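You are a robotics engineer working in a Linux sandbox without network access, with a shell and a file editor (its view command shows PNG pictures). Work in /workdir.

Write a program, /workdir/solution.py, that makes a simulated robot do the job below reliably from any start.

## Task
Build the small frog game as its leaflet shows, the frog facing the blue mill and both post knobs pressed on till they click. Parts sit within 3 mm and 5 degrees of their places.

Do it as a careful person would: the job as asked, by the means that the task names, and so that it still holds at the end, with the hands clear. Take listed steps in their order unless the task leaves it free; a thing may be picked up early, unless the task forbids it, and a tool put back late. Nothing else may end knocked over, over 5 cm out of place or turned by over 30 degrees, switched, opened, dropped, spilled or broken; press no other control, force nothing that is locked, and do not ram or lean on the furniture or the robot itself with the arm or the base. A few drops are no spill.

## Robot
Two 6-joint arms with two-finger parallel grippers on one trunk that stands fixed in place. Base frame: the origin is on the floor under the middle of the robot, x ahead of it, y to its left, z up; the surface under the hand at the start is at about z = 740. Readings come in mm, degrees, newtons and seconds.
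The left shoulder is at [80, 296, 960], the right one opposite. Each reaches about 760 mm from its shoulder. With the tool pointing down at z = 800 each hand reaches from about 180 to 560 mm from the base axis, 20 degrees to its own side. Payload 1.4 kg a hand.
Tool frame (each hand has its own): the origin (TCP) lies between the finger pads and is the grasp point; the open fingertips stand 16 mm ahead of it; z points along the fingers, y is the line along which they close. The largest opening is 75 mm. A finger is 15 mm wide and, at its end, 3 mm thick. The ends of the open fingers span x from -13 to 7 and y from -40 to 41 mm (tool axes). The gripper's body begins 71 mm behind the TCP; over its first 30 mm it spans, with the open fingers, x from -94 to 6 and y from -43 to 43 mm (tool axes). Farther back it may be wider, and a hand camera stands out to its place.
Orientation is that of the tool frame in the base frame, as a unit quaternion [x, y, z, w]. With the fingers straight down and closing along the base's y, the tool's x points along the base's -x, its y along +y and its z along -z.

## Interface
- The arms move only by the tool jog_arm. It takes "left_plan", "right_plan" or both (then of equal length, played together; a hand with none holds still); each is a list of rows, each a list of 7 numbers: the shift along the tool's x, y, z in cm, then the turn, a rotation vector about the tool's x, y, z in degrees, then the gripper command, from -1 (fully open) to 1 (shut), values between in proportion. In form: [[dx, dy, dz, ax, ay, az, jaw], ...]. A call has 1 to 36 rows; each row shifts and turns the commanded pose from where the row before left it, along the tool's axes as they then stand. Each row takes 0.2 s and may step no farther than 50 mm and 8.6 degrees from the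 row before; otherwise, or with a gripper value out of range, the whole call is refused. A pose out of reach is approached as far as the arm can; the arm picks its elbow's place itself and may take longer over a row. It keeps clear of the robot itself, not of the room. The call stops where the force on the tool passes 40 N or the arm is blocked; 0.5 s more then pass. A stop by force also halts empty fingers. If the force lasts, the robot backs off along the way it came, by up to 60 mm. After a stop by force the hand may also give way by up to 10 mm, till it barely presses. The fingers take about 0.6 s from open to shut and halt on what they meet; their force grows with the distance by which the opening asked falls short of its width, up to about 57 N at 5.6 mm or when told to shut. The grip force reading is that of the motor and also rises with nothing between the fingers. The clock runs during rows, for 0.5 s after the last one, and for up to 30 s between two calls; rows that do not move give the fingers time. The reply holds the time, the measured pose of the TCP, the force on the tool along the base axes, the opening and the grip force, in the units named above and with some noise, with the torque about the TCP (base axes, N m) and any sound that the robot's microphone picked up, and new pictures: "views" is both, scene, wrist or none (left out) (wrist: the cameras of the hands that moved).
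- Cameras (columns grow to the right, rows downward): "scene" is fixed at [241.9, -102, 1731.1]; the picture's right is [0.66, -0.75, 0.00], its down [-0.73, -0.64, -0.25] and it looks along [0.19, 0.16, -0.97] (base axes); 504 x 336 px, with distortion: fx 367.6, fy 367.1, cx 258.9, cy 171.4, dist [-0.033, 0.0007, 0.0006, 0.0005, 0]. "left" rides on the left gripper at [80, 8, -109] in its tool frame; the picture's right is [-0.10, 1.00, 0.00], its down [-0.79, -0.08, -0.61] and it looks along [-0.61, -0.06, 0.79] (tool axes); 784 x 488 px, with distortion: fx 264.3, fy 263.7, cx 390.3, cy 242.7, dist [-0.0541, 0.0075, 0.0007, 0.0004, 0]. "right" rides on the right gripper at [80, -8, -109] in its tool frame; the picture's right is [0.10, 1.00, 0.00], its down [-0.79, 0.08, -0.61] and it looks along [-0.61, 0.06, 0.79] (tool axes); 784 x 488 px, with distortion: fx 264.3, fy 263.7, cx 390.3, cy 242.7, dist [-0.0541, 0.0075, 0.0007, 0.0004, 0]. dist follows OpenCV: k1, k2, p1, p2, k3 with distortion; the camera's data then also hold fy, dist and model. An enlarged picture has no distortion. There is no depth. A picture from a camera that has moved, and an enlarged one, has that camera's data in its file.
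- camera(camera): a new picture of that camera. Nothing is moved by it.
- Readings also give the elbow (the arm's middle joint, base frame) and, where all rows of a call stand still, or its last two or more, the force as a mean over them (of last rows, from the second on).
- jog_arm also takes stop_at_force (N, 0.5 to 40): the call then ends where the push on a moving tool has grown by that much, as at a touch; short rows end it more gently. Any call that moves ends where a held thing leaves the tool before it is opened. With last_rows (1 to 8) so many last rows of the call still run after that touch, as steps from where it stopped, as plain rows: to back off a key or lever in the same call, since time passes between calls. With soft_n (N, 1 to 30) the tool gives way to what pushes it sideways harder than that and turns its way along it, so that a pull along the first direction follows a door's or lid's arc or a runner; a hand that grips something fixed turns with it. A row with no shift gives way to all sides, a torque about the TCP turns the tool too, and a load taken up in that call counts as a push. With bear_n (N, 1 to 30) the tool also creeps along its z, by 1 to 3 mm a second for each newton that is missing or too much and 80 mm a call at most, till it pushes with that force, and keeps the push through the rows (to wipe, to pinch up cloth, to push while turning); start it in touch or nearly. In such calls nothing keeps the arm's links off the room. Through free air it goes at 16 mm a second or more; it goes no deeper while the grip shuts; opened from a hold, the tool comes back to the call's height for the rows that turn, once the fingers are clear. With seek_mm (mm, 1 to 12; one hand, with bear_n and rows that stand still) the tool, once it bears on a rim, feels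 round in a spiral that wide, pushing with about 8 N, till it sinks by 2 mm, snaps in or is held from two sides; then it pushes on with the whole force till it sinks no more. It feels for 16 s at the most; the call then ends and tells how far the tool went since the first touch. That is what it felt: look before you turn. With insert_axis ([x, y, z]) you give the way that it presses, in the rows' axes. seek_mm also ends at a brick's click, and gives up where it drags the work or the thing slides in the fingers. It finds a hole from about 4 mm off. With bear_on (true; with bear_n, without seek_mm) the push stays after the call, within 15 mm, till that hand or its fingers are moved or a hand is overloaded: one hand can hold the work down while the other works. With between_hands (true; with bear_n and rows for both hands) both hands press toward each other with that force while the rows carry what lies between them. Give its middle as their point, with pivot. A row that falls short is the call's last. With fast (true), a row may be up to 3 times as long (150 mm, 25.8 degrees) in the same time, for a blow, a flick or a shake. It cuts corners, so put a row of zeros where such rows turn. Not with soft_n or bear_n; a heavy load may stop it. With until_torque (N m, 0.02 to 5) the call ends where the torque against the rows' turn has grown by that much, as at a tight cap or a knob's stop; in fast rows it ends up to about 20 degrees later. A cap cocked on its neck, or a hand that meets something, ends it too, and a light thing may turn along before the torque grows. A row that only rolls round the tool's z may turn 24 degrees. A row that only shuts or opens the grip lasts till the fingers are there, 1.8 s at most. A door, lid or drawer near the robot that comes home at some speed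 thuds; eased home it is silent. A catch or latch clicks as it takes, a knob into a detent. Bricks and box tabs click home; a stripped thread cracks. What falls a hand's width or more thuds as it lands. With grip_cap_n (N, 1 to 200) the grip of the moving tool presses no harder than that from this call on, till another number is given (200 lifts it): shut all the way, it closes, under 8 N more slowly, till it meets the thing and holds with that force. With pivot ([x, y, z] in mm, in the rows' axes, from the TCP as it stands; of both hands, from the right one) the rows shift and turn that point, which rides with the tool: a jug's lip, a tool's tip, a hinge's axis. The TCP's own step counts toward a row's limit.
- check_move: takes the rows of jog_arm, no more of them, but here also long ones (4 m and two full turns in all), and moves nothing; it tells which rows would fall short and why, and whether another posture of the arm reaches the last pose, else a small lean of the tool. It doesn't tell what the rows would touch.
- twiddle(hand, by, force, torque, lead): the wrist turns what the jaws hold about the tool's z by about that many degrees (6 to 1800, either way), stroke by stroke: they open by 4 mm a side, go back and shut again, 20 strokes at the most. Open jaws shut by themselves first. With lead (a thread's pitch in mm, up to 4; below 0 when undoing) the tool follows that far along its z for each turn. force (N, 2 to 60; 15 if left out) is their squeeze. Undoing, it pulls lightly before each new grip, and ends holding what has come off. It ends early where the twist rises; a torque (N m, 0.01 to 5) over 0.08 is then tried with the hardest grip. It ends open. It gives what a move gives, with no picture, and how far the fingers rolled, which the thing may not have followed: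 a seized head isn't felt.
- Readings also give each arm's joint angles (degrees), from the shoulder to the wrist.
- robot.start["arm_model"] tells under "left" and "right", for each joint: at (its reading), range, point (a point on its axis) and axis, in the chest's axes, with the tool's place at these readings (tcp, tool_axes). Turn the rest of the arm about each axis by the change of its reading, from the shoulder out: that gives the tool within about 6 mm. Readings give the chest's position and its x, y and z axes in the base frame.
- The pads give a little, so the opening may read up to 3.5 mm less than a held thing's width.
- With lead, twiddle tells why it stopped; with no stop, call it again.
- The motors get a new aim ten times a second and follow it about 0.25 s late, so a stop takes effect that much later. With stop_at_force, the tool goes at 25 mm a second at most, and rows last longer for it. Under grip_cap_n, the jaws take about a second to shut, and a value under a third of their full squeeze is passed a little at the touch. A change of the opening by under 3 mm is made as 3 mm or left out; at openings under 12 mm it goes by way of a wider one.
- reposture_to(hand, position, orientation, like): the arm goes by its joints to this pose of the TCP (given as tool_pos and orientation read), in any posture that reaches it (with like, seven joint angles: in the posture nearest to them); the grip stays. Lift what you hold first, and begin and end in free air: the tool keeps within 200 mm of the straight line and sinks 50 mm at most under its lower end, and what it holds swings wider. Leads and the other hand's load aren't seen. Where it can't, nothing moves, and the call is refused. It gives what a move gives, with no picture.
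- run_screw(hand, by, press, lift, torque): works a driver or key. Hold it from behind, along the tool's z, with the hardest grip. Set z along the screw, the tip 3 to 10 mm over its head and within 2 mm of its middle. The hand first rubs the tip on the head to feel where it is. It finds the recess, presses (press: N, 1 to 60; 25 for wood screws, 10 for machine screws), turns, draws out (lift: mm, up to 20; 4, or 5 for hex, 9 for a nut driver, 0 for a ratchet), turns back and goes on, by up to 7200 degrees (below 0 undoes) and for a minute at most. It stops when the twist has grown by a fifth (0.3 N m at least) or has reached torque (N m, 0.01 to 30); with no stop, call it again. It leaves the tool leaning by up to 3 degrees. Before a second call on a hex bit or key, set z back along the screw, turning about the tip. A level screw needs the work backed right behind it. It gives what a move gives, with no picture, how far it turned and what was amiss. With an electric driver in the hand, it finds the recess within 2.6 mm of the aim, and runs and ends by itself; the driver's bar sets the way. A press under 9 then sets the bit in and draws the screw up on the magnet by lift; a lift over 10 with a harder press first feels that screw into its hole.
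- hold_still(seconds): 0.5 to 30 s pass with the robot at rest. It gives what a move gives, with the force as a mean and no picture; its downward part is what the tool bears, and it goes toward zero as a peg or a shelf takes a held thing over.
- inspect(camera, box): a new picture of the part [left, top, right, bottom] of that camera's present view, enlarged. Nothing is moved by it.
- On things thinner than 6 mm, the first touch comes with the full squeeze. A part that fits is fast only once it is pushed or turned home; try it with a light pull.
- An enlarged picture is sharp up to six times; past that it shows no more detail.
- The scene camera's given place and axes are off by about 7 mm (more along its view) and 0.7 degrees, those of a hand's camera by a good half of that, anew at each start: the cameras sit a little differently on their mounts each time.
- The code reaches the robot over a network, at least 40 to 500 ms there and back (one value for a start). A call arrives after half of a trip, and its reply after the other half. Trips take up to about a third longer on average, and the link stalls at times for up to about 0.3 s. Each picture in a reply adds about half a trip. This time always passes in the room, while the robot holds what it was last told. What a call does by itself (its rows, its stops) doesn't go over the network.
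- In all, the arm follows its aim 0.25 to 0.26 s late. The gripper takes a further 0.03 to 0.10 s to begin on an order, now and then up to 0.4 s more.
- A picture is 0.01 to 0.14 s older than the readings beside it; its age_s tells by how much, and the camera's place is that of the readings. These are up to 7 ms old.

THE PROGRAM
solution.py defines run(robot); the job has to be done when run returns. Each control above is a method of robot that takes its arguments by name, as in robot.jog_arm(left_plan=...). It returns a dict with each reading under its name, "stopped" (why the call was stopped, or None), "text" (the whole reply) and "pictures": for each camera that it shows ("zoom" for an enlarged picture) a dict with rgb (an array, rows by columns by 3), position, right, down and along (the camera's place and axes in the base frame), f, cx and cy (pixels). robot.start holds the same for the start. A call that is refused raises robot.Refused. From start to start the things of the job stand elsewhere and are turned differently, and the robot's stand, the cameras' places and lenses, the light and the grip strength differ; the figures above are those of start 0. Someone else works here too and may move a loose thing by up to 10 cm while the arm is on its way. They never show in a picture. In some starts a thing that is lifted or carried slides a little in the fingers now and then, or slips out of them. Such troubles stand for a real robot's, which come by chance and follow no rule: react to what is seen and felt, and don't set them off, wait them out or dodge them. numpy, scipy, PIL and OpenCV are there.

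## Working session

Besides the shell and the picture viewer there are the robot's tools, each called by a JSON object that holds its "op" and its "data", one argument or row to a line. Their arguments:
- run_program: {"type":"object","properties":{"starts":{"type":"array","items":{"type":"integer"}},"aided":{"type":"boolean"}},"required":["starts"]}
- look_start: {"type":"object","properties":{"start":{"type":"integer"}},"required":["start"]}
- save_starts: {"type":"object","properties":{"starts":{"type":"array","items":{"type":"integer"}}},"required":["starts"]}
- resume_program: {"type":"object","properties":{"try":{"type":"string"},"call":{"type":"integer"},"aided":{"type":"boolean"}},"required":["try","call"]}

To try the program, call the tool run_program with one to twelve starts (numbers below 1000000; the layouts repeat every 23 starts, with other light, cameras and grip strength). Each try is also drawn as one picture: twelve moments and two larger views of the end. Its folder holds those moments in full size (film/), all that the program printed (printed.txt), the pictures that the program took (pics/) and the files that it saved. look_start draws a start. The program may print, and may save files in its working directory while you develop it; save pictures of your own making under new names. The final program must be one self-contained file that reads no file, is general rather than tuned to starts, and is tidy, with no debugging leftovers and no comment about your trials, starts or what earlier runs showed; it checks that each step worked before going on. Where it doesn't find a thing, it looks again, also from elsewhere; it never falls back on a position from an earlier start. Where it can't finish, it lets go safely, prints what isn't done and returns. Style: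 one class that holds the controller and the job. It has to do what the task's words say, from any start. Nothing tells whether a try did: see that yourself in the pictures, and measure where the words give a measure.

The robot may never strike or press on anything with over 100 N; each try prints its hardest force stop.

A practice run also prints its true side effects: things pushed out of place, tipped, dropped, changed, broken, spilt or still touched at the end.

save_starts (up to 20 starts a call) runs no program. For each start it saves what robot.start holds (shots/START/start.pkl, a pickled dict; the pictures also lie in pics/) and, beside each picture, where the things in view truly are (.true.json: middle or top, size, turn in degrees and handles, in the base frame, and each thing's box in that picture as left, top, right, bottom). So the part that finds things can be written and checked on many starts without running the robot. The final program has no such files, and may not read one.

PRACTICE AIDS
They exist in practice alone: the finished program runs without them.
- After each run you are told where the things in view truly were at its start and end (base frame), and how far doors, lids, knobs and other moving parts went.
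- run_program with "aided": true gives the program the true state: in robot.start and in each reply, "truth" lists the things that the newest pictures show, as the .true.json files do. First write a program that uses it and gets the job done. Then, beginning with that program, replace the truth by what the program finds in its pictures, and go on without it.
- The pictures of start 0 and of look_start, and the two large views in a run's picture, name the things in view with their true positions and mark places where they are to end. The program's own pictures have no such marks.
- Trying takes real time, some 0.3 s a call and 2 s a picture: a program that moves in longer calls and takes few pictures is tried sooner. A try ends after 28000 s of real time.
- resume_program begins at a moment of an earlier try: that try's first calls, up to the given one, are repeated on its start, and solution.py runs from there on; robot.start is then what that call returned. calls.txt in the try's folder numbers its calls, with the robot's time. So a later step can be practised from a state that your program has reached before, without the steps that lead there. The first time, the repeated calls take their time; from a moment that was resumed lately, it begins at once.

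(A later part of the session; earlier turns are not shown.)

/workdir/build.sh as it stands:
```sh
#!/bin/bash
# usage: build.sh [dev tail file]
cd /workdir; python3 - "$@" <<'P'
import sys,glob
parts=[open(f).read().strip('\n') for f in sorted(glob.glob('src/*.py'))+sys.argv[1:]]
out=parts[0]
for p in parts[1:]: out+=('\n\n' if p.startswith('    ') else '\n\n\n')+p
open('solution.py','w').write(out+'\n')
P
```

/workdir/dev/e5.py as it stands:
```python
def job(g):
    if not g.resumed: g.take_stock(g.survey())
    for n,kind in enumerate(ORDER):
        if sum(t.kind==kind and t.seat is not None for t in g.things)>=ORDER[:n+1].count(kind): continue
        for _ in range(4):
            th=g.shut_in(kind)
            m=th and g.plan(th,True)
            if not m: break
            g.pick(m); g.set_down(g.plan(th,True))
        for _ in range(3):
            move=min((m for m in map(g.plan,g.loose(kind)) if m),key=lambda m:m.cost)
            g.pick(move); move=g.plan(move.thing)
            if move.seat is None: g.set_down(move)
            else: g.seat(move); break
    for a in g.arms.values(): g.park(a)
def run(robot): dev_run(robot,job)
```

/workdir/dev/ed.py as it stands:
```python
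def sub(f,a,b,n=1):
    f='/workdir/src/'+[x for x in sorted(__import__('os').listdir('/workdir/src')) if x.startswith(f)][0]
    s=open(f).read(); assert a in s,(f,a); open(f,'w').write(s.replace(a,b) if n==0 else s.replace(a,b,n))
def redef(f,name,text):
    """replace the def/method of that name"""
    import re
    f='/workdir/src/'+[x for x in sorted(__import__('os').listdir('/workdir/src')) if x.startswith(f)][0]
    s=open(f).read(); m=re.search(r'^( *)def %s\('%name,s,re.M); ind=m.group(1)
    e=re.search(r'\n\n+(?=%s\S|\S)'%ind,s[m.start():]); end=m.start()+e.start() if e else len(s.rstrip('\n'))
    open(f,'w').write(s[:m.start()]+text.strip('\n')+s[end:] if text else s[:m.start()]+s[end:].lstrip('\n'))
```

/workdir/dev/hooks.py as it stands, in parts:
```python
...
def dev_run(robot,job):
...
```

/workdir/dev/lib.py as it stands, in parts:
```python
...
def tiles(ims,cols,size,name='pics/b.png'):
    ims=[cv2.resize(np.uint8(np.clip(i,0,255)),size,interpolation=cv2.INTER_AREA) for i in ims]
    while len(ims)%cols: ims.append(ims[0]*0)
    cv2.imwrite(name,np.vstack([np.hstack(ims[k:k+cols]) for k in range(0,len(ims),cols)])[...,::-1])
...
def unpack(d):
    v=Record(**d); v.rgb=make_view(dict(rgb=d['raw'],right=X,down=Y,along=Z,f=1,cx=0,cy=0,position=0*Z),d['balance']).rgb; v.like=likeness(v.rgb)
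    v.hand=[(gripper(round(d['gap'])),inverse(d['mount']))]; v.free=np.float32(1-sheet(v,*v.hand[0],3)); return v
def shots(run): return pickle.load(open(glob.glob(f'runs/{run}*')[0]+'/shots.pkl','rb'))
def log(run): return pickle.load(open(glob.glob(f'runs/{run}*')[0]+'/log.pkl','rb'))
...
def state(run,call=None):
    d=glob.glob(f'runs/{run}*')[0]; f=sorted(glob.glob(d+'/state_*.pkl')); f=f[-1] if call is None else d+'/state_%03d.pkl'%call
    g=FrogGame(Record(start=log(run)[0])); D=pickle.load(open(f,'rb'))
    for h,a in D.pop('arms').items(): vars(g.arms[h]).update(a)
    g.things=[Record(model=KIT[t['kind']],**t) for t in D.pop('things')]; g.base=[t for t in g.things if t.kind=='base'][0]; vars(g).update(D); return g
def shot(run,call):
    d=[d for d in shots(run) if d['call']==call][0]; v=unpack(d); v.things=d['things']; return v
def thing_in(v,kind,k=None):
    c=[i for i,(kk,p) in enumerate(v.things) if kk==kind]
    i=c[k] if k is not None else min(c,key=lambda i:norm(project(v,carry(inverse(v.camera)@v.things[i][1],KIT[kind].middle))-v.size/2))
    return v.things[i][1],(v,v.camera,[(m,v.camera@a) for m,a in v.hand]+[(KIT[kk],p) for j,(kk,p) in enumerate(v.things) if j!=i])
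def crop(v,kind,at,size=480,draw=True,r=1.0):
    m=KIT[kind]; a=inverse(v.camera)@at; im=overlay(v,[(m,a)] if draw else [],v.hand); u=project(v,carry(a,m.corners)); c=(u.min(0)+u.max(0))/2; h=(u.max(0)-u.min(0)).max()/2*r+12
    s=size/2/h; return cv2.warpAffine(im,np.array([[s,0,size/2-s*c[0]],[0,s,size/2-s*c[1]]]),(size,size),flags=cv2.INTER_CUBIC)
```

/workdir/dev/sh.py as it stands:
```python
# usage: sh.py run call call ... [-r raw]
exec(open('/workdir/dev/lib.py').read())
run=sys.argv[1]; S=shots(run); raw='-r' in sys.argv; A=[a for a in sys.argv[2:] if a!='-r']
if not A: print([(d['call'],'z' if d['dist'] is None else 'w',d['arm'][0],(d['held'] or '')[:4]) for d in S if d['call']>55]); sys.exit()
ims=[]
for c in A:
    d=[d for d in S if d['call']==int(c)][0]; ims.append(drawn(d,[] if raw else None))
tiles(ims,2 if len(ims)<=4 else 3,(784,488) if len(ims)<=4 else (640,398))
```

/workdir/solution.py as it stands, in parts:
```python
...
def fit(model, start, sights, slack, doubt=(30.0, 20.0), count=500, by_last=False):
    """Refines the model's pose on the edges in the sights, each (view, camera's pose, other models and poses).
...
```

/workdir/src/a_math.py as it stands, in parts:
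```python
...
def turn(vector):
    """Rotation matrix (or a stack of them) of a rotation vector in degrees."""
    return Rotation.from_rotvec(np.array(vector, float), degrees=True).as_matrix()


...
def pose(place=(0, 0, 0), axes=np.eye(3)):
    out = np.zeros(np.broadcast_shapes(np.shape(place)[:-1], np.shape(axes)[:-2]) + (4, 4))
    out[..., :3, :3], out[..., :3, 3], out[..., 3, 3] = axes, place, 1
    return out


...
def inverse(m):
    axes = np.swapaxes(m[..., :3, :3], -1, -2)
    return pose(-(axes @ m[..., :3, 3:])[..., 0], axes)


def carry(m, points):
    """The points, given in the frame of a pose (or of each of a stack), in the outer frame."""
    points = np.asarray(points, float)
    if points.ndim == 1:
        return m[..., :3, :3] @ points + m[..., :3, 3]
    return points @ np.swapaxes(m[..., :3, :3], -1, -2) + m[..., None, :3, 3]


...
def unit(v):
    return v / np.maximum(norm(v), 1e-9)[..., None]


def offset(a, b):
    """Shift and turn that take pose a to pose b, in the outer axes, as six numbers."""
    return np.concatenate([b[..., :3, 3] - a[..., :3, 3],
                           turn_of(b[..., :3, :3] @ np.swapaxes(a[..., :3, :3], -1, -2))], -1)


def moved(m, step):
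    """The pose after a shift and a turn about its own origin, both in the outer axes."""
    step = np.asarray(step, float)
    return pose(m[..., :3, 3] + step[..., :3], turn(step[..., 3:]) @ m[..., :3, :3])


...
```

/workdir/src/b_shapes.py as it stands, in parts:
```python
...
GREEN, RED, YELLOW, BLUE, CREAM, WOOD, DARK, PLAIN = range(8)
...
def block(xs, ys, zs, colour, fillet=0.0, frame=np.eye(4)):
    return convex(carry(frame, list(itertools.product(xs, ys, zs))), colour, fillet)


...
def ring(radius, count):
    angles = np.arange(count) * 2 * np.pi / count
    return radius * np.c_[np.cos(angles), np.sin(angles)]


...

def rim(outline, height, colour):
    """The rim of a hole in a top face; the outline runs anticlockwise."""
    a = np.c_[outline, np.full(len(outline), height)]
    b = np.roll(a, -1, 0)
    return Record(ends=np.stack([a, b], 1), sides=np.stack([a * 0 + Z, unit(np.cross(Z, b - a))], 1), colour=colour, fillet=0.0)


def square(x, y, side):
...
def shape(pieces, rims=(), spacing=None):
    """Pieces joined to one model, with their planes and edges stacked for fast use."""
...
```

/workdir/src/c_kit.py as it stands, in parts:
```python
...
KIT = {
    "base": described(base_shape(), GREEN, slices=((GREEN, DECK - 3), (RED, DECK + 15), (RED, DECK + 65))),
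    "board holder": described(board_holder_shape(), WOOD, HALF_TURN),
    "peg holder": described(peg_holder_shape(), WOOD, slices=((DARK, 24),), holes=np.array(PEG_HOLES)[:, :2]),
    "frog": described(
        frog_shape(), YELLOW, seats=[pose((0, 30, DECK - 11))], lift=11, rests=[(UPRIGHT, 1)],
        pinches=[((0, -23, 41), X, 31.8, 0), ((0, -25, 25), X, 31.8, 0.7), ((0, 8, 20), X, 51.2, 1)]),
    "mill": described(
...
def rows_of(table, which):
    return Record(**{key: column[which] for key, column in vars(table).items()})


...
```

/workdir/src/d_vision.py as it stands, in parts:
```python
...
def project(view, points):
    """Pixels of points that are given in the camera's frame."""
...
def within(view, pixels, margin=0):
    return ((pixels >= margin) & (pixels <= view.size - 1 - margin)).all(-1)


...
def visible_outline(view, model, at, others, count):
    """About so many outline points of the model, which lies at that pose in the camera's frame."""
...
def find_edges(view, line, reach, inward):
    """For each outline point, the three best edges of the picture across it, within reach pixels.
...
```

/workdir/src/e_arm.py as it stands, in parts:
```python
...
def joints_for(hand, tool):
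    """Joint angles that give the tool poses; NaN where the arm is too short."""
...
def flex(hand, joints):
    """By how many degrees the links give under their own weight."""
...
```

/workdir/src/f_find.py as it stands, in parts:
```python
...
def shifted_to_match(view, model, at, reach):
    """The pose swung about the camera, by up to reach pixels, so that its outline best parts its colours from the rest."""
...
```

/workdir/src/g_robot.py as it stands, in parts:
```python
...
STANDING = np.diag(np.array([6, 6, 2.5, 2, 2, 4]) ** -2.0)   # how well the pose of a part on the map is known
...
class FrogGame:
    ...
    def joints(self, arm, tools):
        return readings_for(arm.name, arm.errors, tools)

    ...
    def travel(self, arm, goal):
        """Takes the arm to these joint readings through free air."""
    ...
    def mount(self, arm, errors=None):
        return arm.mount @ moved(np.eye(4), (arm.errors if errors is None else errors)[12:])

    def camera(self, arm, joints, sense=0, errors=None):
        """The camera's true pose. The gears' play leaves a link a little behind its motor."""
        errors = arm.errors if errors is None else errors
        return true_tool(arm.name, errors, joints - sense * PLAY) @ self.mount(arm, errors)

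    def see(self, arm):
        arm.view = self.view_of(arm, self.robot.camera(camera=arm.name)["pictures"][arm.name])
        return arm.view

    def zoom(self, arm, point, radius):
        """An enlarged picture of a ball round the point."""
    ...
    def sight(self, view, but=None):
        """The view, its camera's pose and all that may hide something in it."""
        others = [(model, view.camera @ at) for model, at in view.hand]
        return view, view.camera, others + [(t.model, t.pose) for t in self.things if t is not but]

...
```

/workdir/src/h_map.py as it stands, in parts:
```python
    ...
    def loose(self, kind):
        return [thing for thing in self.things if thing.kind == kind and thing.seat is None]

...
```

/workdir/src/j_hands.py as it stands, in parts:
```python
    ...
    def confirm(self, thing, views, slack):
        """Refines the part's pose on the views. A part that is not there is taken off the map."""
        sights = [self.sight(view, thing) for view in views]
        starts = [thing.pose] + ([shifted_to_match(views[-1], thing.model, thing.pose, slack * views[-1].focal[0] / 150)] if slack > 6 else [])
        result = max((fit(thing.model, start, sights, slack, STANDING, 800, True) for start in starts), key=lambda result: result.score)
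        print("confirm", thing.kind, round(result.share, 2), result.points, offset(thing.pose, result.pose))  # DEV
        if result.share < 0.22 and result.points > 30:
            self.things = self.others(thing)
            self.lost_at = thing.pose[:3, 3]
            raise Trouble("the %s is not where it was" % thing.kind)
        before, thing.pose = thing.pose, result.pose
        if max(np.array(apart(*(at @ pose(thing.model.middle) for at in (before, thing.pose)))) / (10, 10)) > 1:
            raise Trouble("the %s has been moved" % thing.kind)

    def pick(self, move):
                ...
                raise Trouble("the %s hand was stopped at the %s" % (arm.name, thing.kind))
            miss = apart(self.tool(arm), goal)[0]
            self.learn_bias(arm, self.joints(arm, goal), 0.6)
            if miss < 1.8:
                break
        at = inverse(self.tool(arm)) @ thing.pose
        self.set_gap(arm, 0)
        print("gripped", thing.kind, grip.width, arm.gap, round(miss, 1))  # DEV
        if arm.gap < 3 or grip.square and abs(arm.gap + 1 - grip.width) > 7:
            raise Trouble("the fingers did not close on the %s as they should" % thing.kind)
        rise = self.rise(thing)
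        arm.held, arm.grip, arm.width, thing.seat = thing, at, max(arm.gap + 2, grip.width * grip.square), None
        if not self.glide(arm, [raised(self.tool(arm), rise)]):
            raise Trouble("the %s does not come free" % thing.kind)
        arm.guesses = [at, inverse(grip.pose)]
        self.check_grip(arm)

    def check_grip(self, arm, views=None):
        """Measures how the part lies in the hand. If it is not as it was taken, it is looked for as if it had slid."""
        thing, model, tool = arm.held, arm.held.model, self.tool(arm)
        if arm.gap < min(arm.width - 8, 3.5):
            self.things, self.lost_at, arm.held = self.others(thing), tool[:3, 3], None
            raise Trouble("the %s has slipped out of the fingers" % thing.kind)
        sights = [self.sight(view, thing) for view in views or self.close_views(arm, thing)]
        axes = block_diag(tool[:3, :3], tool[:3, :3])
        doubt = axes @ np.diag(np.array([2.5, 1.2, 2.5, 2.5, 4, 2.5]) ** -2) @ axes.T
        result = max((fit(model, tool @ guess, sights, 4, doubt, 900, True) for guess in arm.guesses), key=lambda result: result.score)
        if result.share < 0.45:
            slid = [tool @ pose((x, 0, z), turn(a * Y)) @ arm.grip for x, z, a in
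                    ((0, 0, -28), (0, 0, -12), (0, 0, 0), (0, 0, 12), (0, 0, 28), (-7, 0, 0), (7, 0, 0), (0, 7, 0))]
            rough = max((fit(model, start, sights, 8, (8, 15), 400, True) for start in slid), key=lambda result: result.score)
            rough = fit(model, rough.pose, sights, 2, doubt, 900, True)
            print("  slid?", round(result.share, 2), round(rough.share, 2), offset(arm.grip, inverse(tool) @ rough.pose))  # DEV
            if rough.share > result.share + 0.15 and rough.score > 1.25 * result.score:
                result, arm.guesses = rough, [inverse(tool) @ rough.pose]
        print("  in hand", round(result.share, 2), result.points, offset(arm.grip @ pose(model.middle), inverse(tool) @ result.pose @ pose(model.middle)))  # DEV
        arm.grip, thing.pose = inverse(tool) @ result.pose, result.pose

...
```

View /workdir/pics/b.png

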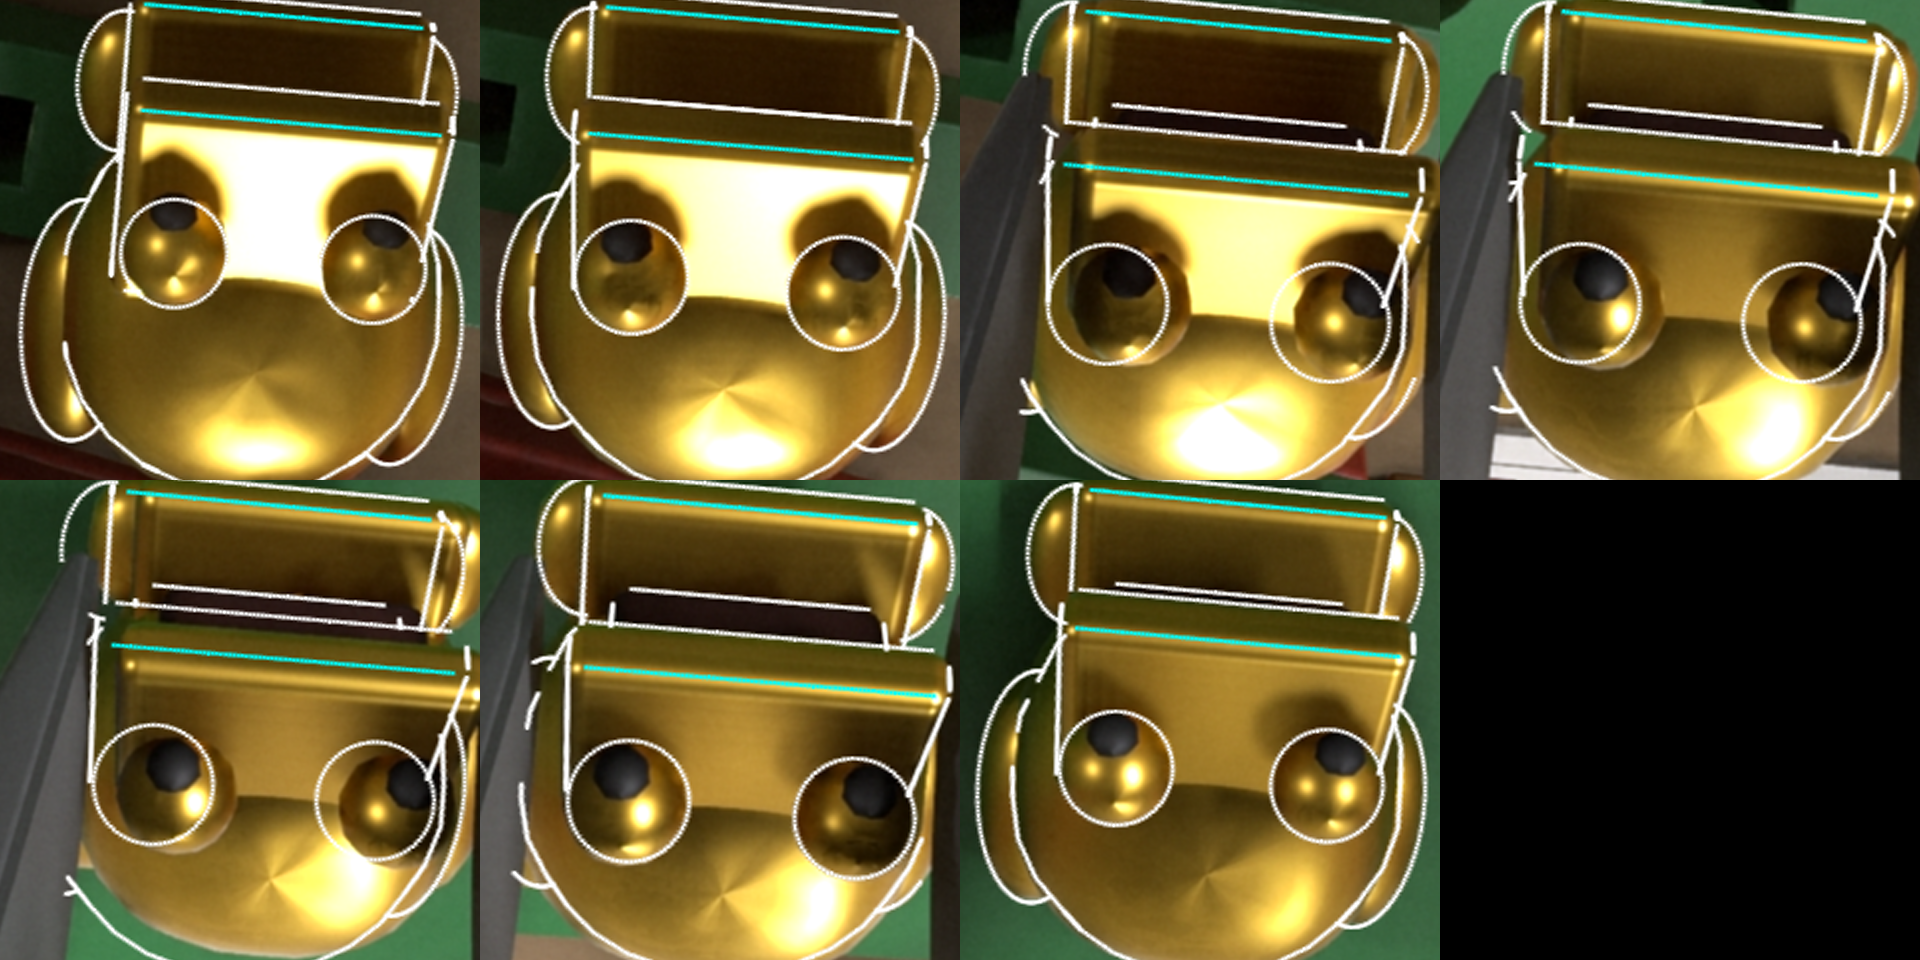

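```bash
cd /workdir; python3 - <<'P'
exec(open('/workdir/dev/ed.py').read())
redef('b','rim','''
def rim(outline, height, colour, frame=np.eye(4)):
    """The rim of a hole, or of a dark spot, in a top face; the outline runs anticlockwise."""
    a = carry(frame, np.c_[outline, np.full(len(outline), height)])
    b, up = np.roll(a, -1, 0), frame[:3, 2]
    return Record(ends=np.stack([a, b], 1), sides=np.stack([a * 0 + up, unit(np.cross(up, b - a))], 1), colour=colour, fillet=0.0)
''')
P
cat > dev/t39.py <<'P'
exec(open('/workdir/dev/lib.py').read())
F=KIT['frog']; D=[]
for run in ('022','018'):
  for d in shots(run):
    if d['dist'] is not None or not any(k=='frog' for k,_ in d['things']) or d['call']>112: continue
    v=unpack(d); v.things=d['things']; at,s=thing_in(v,'frog')
    u=project(v,carry(inverse(v.camera)@at,F.middle))
    if not within(v,u,100): continue
    r=max((fit(F,pose(v.camera[:3,0]*a)@at,[s],4,STANDING,800,True) for a in (-2,0,2)),key=lambda r:r.score)
    if r.share>0.4: D.append((v,r.pose)); print(run,d['call'],round(r.share,2),end='; ')
def score(p):
    m=shape([block((0,.1),(0,.1),(0,.1),YELLOW)],[rim(ring(p[2],12),p[1],YELLOW,pose((s*10,-16,46.7),turn(p[0]*X))) for s in (-1,1)]); t=0
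    for v,at in D:
        l=visible_outline(v,m,inverse(v.camera)@at,[],4); l=rows_of(l,l.kind==2)
        if len(l.kind)<3: continue
        e=find_edges(v,l,8,0.4); t+=(e.weights/(1+(e.places/1.5)**2)).max(1).mean()
    return -t/len(D)
R=sorted((score(p),p) for p in itertools.product(range(30,75,7),(4.6,5.0,5.4,5.8),(2.1,2.4,2.7)))
print(R[:6])
P
python3 dev/t39.py
```

```text
022 69 0.47; 022 71 0.46; 022 77 0.44; 022 89 0.41; 018 67 0.45; 018 72 0.45; 018 76 0.46; 018 83 0.53; 018 88 0.44; 018 93 0.43; [(np.float64(-0.2733621032700304), (51, 5.8, 2.7)), (np.float64(-0.2720462811844169), (51, 5.8, 2.4)), (np.float64(-0.2546950784939189), (51, 5.8, 2.1)), (np.float64(-0.23774076212397516), (44, 5.8, 2.4)), (np.float64(-0.23725920859769006), (44, 5.8, 2.7)), (np.float64(-0.2331281399051807), (72, 5.8, 2.7))]
```

```bash
cd /workdir; cat >> dev/t39.py <<'P'
R=sorted((round(score(p),3),p) for p in itertools.product(range(46,68,4),(5.6,6.0,6.4,6.8),(2.0,2.2,2.4,2.6)))
print(R[:6]); p=R[0][1]
KIT['frog']=shape(F.pieces,[rim(ring(p[2],12),p[1],YELLOW,pose((s*10,-16,46.7),turn(p[0]*X))) for s in (-1,1)])
tiles([crop(v,'frog',at,r=0.8) for v,at in D[2:]],4,(480,480))
P
sed -i 's/^R=sorted((score(p),p).*//; s/^print(R\[:6\])$//' dev/t39.py; python3 dev/t39.py
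```

```text
022 69 0.47; 022 71 0.46; 022 77 0.44; 022 89 0.41; 018 67 0.45; 018 72 0.45; 018 76 0.46; 018 83 0.53; 018 88 0.44; 018 93 0.43; [(np.float64(-0.298), (50, 6.0, 2.6)), (np.float64(-0.294), (50, 6.0, 2.4)), (np.float64(-0.293), (46, 6.4, 2.0)), (np.float64(-0.288), (46, 6.4, 2.2)), (np.float64(-0.287), (50, 6.4, 2.2)), (np.float64(-0.286), (50, 6.4, 2.4))]
```

View /workdir/pics/b.png

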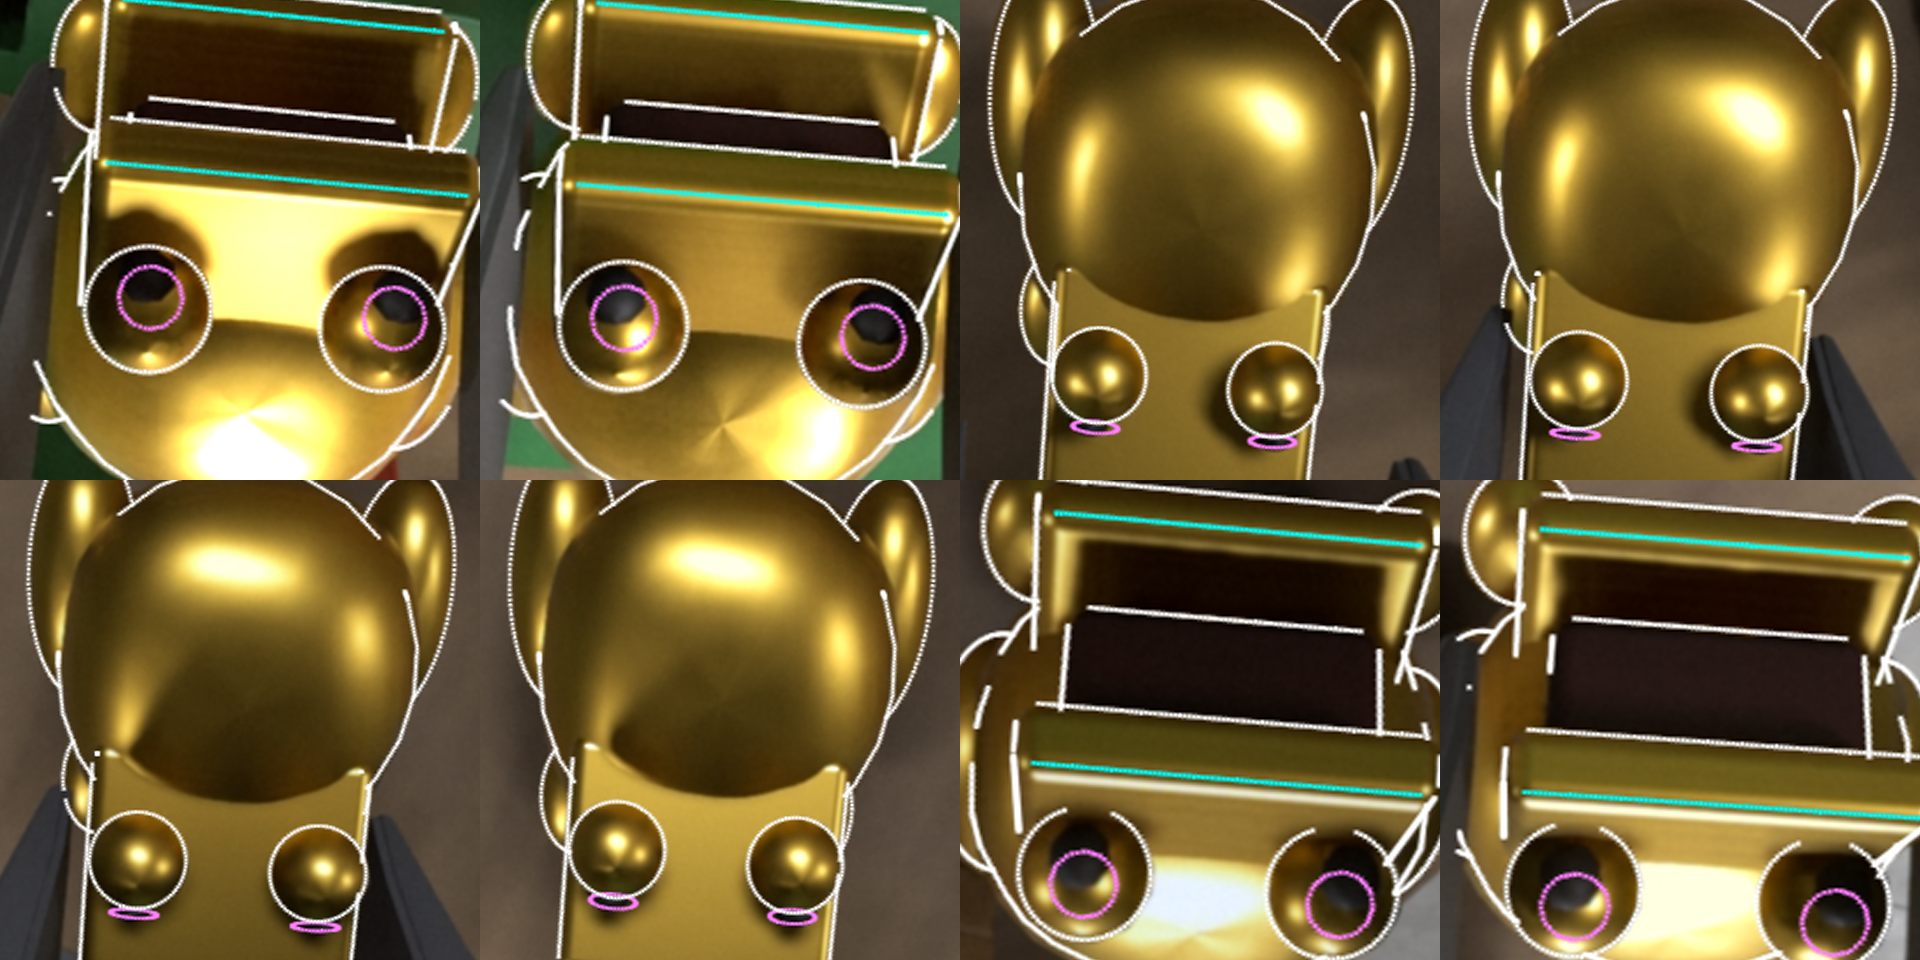

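```bash
cd /workdir; python3 - <<'P'
exec(open('/workdir/dev/ed.py').read())
redef('b','rim','''
def rim(outline, height, colour):
    """The rim of a hole in a top face; the outline runs anticlockwise."""
    a = np.c_[outline, np.full(len(outline), height)]
    b = np.roll(a, -1, 0)
    return Record(ends=np.stack([a, b], 1), sides=np.stack([a * 0 + Z, unit(np.cross(Z, b - a))], 1), colour=colour, fillet=0.0)
''')
s=open('/workdir/src/d_vision.py').read()
s+='''

def best_fit(model, starts, *how):
    """The fit, from one of the starts, that matches the most edges."""
    return max((fit(model, start, *how) for start in starts), key=lambda result: result.score)
'''
open('/workdir/src/d_vision.py','w').write(s)
sub('j','''        result = max((fit(thing.model, start, sights, slack, STANDING, 800, True) for start in starts), key=lambda result: result.score)''','''        result = best_fit(thing.model, starts, sights, slack, STANDING, 800, True)''')
sub('j','''        result = max((fit(model, tool @ guess, sights, 4, doubt, 900, True) for guess in arm.guesses), key=lambda result: result.score)
        if result.share < 0.45:''','''        result = best_fit(model, tool @ np.array(arm.guesses), sights, 3, doubt, 900, True)
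        if result.share < 0.6:
            near = tool @ pose(2 * np.array([X, -X, Y, -Y])) @ arm.guesses[0]
            result = max(result, best_fit(model, near, sights, 3, doubt, 900, True), key=lambda result: result.score)
        if result.share < 0.4:''')
sub('j','''            rough = max((fit(model, start, sights, 8, (8, 15), 400, True) for start in slid), key=lambda result: result.score)
            rough = fit(model, rough.pose, sights, 2, doubt, 900, True)''','''            rough = fit(model, best_fit(model, slid, sights, 8, (8, 15), 400, True).pose, sights, 2, doubt, 900, True)''')
sub('j','''        arm.guesses = [at, inverse(grip.pose)]
''','''        squared = moved(np.eye(4), offset(np.eye(4), at @ grip.pose) * (1, 0, 1, 0, 1, 0)) @ inverse(grip.pose)
        arm.guesses = [squared, at]
''')
sub('j','grip.square and abs(arm.gap + 1 - grip.width) > 7','grip.square and not -7 < arm.gap - grip.width < 10')
sub('c','((0, -23, 41), X, 31.8, 0), ((0, -25, 25), X, 31.8, 0.7)','((0, -23, 41), X, 33, 0), ((0, -25, 25), X, 33, 0.7)')
P
sed -i '1i RESUME=("022_start1",129)' dev/e5.py; ./build.sh dev/hooks.py dev/e5.py; python3 -c "import solution"; ls runs/022*/*.pkl
```

```text
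runs/022_start1/log.pkl
runs/022_start1/shots.pkl
runs/022_start1/state_064.pkl
runs/022_start1/state_100.pkl
runs/022_start1/state_129.pkl
```

{"op": "resume_program", "data": {
  "try": "022_start1",
  "call": 129
}}

```text
start 1: the program ran to its end; ended at 351 s after 43 calls; force stops 0; side effects: none; picture: runs/023_start1/film.png
truly, at the start (base frame, mm): small frog game base middle [455.0, -80.0, 818.0], turned -90.0 degrees; brass frog middle [308.0, -13.0, 777.0], turned -76.0 degrees; blue mill middle [510.0, -351.0, 753.0], turned 38.0 degrees; yellow bridge middle [431.0, -336.0, 760.0], turned -166.0 degrees; sloping side board middle [457.0, 72.0, 785.0], turned 9.0 degrees; yellow bridge middle [647.0, -306.0, 760.0], turned 126.0 degrees; sloping side board middle [451.0, 109.0, 785.0], turned 9.0 degrees; lettered back board middle [445.0, 147.0, 794.0], turned 9.0 degrees; top rail middle [316.0, -44.0, 746.0], turned -83.0 degrees; yellow sun middle [371.0, -356.0, 766.0], turned -135.0 degrees; post knob middle [504.0, 253.0, 753.0], turned 42.0 degrees; post knob middle [595.0, 32.0, 753.0], turned 137.0 degrees; brass follower middle [340.0, 500.0, 745.0], turned -90.0 degrees; peg holder middle [415.0, -260.0, 752.0], turned -90.0 degrees; piston wing nut middle [430.0, 470.0, 751.0], turned -90.0 degrees; piston spacer middle [340.0, 600.0, 752.0], turned -90.0 degrees
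truly, at the end (base frame, mm): small frog game base middle [455.0, -80.0, 818.0], turned -90.0 degrees; brass frog middle [480.0, -80.0, 797.0], turned -90.0 degrees; blue mill middle [405.0, -80.0, 807.0], turned 90.0 degrees; yellow bridge middle [405.0, -138.0, 794.0], turned -91.0 degrees; sloping side board middle [457.0, 72.0, 785.0], turned 9.0 degrees; yellow bridge middle [647.0, -306.0, 760.0], turned 126.0 degrees; sloping side board middle [451.0, 109.0, 785.0], turned 9.0 degrees; lettered back board middle [445.0, 147.0, 794.0], turned 9.0 degrees; top rail middle [316.0, -44.0, 746.0], turned -83.0 degrees; yellow sun middle [371.0, -356.0, 766.0], turned -135.0 degrees; post knob middle [504.0, 253.0, 753.0], turned 42.0 degrees; post knob middle [595.0, 32.0, 753.0], turned 137.0 degrees; peg holder middle [415.0, -260.0, 752.0], turned -90.0 degrees; frog game leaflet middle [730.0, -33.0, 873.0], turned -90.0 degrees; brass follower middle [340.0, 500.0, 745.0], turned -90.0 degrees; piston wing nut middle [430.0, 470.0, 751.0], turned -90.0 degrees
== call 131 t=0 cpu=23 PICK bridge right w12 d4 sq1 c0.0 tilt 0 from (421 -335 740 y13 t0) to 0
confirm bridge 0.74 456 [ 1.7 -0.4 -0.6  0.4 -0.9  0. ]
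confirm bridge 0.76 894 [ 0.1  0.3 -0.7  0.2 -0.2  0.1]
gripped bridge 12.0 11.2 0.6
  in hand 0.65 399 [ 0.9  0.7  0.1 -0.6 -1.2 -1.2]
  in hand 0.5 397 [0.1 0.3 0.1 0.2 0.2 0.2]
  in hand 0.64 398 [-1.4  1.2 -0.3 -0.1  0.1 -0.7]
hover bridge [-1.1  2.6 19.3  0.1  0.4  0.5] 2.96
entered 9.8 [-0.4 -1.3  9.8  0.   0.  -0.1] [-1.9 -0.2  3.4]
  in hand 0.62 401 [ 2.2 -1.5  0.3  0.2  0.8  0.3]
hover bridge [-1.2 -3.3 15.6 -1.4  0.3 -0.4] 3.6
  in hand 0.64 398 [-0.8  0.3  0.2 -0.2 -0.6 -0. ]
hover bridge [ 0.  -0.5 16.3  0.3 -0.1 -0.4] 0.62
entered 2.0 [-0.6 -1.   2.  -0.1  0.1  0.3] [ 0.  -0.3  0.8]
lowered 0.6 [-0.4 -0.9  0.6 -0.3 -0.1  0.1] [-2.4 -1.2  3.6]
seated bridge 0.82 460 [-0.3  0.1 -0.6 -0.3 -0.1 -1.2]
== call 168 t=326 cpu=46 PICK bridge right w12 d4 sq1 c4.8 tilt 32 from (637 -307 740 y-54 t0) to 1
confirm bridge 0.36 427 [10.6 -3.7  7.  -1.1 -2.5 -0.1]
EXC Trouble('the bridge has been moved') [('pick', 1916), ('pick', 1700), ('confirm', 1690)]
end call 172 t=351 cpu=46
```

```bash
cd /workdir; cat > dev/t40.py <<'P'
exec(open('/workdir/dev/lib.py').read())
st,L=log('023'); S=shots('023')
for d in S[2:]:
    k=d['call']-1
    while d['arm']+'_tool_pos' not in L[k][2]: k-=1
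    r=L[k][2]; h=d['arm']; J=joints_for(h,pose(r[h+'_tool_pos'],Rotation.from_quat(r[h+'_orientation']).as_matrix()))
    print(d['call'],(d['joints']-J).round(2),d['sense'])
P
python3 dev/t40.py | head -14; python3 dev/sh.py 023 171 172
```

```text
134 [-0.02  0.04 -0.06  0.06  0.08 -0.16] [-1. -1.  1.  1.  1.  1.]
135 [-0.02  0.04 -0.06  0.06  0.09 -0.16] [-1. -1.  1.  1.  1.  1.]
137 [ 0.01 -0.01  0.01  0.05  0.06  0.01] [-1.  1.  1. -1. -1. -1.]
143 [-0.03 -0.05  0.14 -0.11  0.02 -0.1 ] [ 1. -1. -1.  1.  1. -1.]
145 [-0.01 -0.11  0.09 -0.06  0.05 -0.01] [ 1. -1. -1.  1.  1. -1.]
146 [-0.02 -0.08  0.07 -0.07  0.04 -0.01] [ 1. -1. -1.  1.  1. -1.]
148 [ 0.   -0.14  0.24 -0.16  0.05 -0.05] [-1.  1.  1. -1. -1. -1.]
149 [ 0.   -0.14  0.24 -0.16  0.05 -0.05] [-1.  1.  1. -1. -1. -1.]
156 [-0.03 -0.    0.06 -0.12  0.05 -0.14] [ 1. -1. -1.  1.  1.  1.]
157 [-0.03 -0.    0.06 -0.12  0.06 -0.14] [ 1. -1. -1.  1.  1.  1.]
160 [ 0.02 -0.06  0.16 -0.15  0.14 -0.04] [ 1.  1.  1. -1.  1.  1.]
161 [ 0.02 -0.06  0.16 -0.15  0.14 -0.04] [ 1.  1.  1. -1.  1.  1.]
167 [-0.    0.05 -0.03 -0.02  0.1  -0.01] [ 0. -1. -1.  1.  0.  0.]
168 [-0.    0.05 -0.03 -0.02  0.1  -0.01] [ 0. -1. -1.  1.  0.  0.]
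```

View /workdir/pics/b.png

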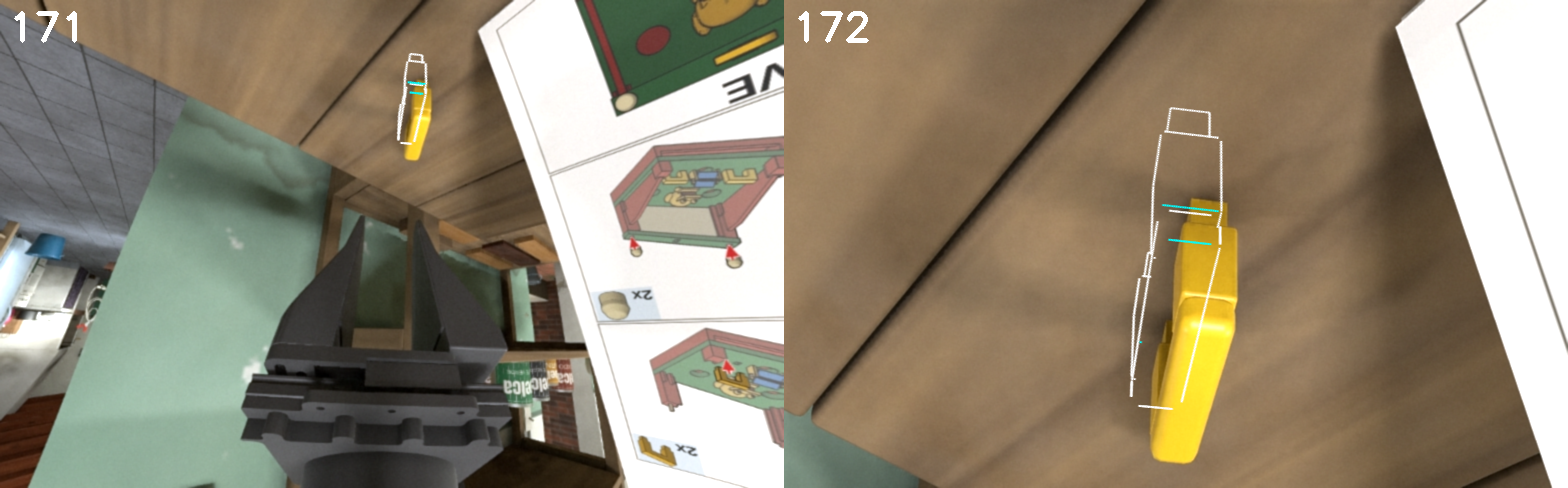

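```bash
cd /workdir; cat > dev/t41.py <<'P'
exec(open('/workdir/dev/lib.py').read())
st,L=log('023'); g=state('023'); a=g.arms['right']
print(a.errors)
r=L[169][2]; print(L[169][0],{k:v for k,v in r.items() if k.startswith('right')})
v=shot('023',172); print(v.joints, flex('right',v.joints)); at,s=thing_in(v,'bridge'); m=KIT['bridge']
w=shot('023',171); print(w.joints)
R=best_fit(m,[shifted_to_match(v,m,at,120)],[s],6,(30,20),800,True); print(R.share,offset(at@pose(m.middle),R.pose@pose(m.middle)))
cam=at@inverse(R.pose)@v.camera; print('cam err',offset(v.camera,cam), v.camera)
T=cam@inverse(g.mount(a)); print(g.joints(a,T)-v.joints)
for d in shots('022'):
    if d['arm']=='right' and d['dist'] is not None and d['call']<64: print(d['call'],d['joints'].round())
P
python3 dev/t41.py
```

```text
[-0.12  0.47 -0.4   4.73  0.25  5.55 10.21 -1.84 -3.27 -0.37 -0.84 -0.03  0.46 -0.74 -0.11 -0.29  0.2   0.08]
jog_arm {'right_tool_pos': [629.3, -304.2, 881.6], 'right_orientation': [0.405, 0.863, -0.114, 0.281], 'right_ft_force': [-7.3, -1.3, -0.4], 'right_moment': [-0.02, 0.02, 0.02], 'right_finger_gap': 28.1, 'right_finger_force': 0.0, 'right_joint angles': [4.2, 59.0, 0.0, 41.4, 55.8, 116.9, 48.8], 'right_elbow': [306.0, -282.3, 1096.0], "right joints allow a turn about the tool's z of": [60.0, -30.0]}
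[ 4.19 59.25 27.39 69.79 26.91 48.75] [ 0.    0.59  0.52  0.15 -0.11 -0.  ]
[ 4.23 59.13 27.37 69.85 26.92 48.78]
0.8048675167249338 [ 16.39 -10.5    1.23   0.1   -1.01  -0.5 ]
cam err [-14.61   9.8    0.55  -0.1    1.01   0.5 ] [[   0.76    0.25    0.6   540.26]
 [   0.65   -0.22   -0.73 -204.88]
 [  -0.05    0.94   -0.33  916.22]
 [   0.      0.      0.      1.  ]]
[ 1.41 -3.96  7.35 -1.96  0.2   0.78]
7 [-12.  -2.  90.  65.   0.  -0.]
32 [ 21.  27.  64.  83.  18. -46.]
34 [36.  7. 88. 89. 11. 36.]
36 [ 41.  44.  48.  84.  35. -98.]
38 [  -4.   11.   86.   54.   -4. -100.]
40 [  62.    7.   90.   73.   12. -109.]
42 [  17.   39.   42.   71.    3. -110.]
44 [ 43.  28.  63.  74.  11. -89.]
```

```bash
cd /workdir; ls runs/023*/*.pkl; sed -n 165,175p runs/023*/calls.txt | cut -c1-150; cat > dev/e9.py <<'P'
RESUME=("023_start1",168)
def job(g):
    a=g.arms['right']; th=g.loose('bridge')[0]; m=th.model; at=th.pose
    J0=np.array([4.19,59.25,27.39,69.79,26.91,48.75])
    for J in ([J0+(0,-k/2,k,-k/2,0,0) for k in (45,30,20,10,0,-10)]+[J0*(1,1,1,1,0,0)+(0,-k/2,k,-k/2-20,0,0) for k in (0,20,45)]+[J0*(1,1,1,1,0,0)+(0,-k/2,k,-k/2,0,90) for k in (45,20,0)]):
        J=J+(0,-4,0,0,0,0)
        g.travel(a,J); g.see(a); v=g.zoom(a,carry(at,m.middle),60); s=g.sight(v,th)
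        R=best_fit(m,[shifted_to_match(v,m,at,150)],[s],6,(30,20),800,True); print(a.joints.round(),round(R.share,2),offset(at@pose(m.middle),R.pose@pose(m.middle)))
def run(robot): dev_run(robot,job)
P
./build.sh dev/hooks.py dev/e9.py
```

```text
runs/023_start1/log.pkl
runs/023_start1/shots.pkl
runs/023_start1/state_131.pkl
runs/023_start1/state_168.pkl
165 324.4 s jog_arm
166 325.8 s jog_arm
167 326.0 s camera
168 326.3 s inspect
169 344.1 s jog_arm
170 350.9 s jog_arm
171 351.0 s camera
172 351.3 s inspect
```

{"op": "resume_program", "data": {
  "try": "023_start1",
  "call": 168
}}

```text
start 1: the program ran to its end; ended at 365 s after 38 calls; force stops 0; side effects: none; picture: runs/024_start1/film.png
truly, at the start (base frame, mm): small frog game base middle [455.0, -80.0, 818.0], turned -90.0 degrees; brass frog middle [308.0, -13.0, 777.0], turned -76.0 degrees; blue mill middle [510.0, -351.0, 753.0], turned 38.0 degrees; yellow bridge middle [431.0, -336.0, 760.0], turned -166.0 degrees; sloping side board middle [457.0, 72.0, 785.0], turned 9.0 degrees; yellow bridge middle [647.0, -306.0, 760.0], turned 126.0 degrees; sloping side board middle [451.0, 109.0, 785.0], turned 9.0 degrees; lettered back board middle [445.0, 147.0, 794.0], turned 9.0 degrees; top rail middle [316.0, -44.0, 746.0], turned -83.0 degrees; yellow sun middle [371.0, -356.0, 766.0], turned -135.0 degrees; post knob middle [504.0, 253.0, 753.0], turned 42.0 degrees; post knob middle [595.0, 32.0, 753.0], turned 137.0 degrees; brass follower middle [340.0, 500.0, 745.0], turned -90.0 degrees; peg holder middle [415.0, -260.0, 752.0], turned -90.0 degrees; piston wing nut middle [430.0, 470.0, 751.0], turned -90.0 degrees; piston spacer middle [340.0, 600.0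, 752.0], turned -90.0 degrees
truly, at the end (base frame, mm): small frog game base middle [455.0, -80.0, 818.0], turned -90.0 degrees; brass frog middle [480.0, -80.0, 797.0], turned -90.0 degrees; blue mill middle [405.0, -80.0, 807.0], turned 90.0 degrees; yellow bridge middle [405.0, -138.0, 794.0], turned -91.0 degrees; sloping side board middle [457.0, 72.0, 785.0], turned 9.0 degrees; yellow bridge middle [647.0, -306.0, 760.0], turned 126.0 degrees; sloping side board middle [451.0, 109.0, 785.0], turned 9.0 degrees; lettered back board middle [445.0, 147.0, 794.0], turned 9.0 degrees; top rail middle [316.0, -44.0, 746.0], turned -83.0 degrees; yellow sun middle [371.0, -356.0, 766.0], turned -135.0 degrees; post knob middle [504.0, 253.0, 753.0], turned 42.0 degrees; post knob middle [595.0, 32.0, 753.0], turned 137.0 degrees; frog game leaflet middle [730.0, -33.0, 873.0], turned -90.0 degrees; peg holder middle [415.0, -260.0, 752.0], turned -90.0 degrees; brass follower middle [340.0, 500.0, 745.0], turned -90.0 degrees; piston wing nut middle [430.0, 470.0, 751.0], turned -90.0 degrees
[ 4. 33. 73. 47. 27. 48.] 0.74 [ 4.8 -2.6 -2.2 -0.3 -0.5 -0.1]
[ 4. 40. 57. 55. 27. 49.] 0.75 [ 4.5 -1.1 -2.2  0.1 -0.6  0.1]
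[ 4. 45. 47. 60. 27. 48.] 0.79 [ 7.6 -2.4 -1.7  0.3 -0.5  0.1]
[ 4. 50. 37. 65. 27. 49.] 0.42 [ 4.7 -1.   8.7 -2.1 -4.1  0.1]
[ 4. 56. 27. 70. 27. 49.] 0.48 [ 9.6 -5.  10.8 -2.2 -4.4 -0.3]
[ 4. 61. 16. 76. 27. 48.] 0.52 [15.4 -9.  11.8 -3.2 -5.3 -0.7]
[ 4. 56. 28. 50.  0.  0.] 0.0 [0. 0. 0. 0. 0. 0.]
[ 4. 46. 47. 40. -0. -0.] 0.77 [ 7.4 -3.  -1.6 -1.5 -5.1 -1.7]
[ 4. 33. 73. 27.  0. -0.] 0.77 [ 3.9 -0.5 -1.5 -0.  -0.5 -0. ]
[ 4. 33. 72. 47. -0. 90.] 0.83 [ 4.2 -3.8 -1.5  0.3 -0.   0. ]
[ 4. 45. 48. 60.  0. 90.] 0.71 [ 7.2 -5.1 -1.2  0.  -0.  -0.2]
[ 4. 55. 27. 70. -0. 90.] 0.76 [ 15.9 -11.8   2.7  -0.1  -0.5  -0.7]
end call 206 t=364 cpu=9
```

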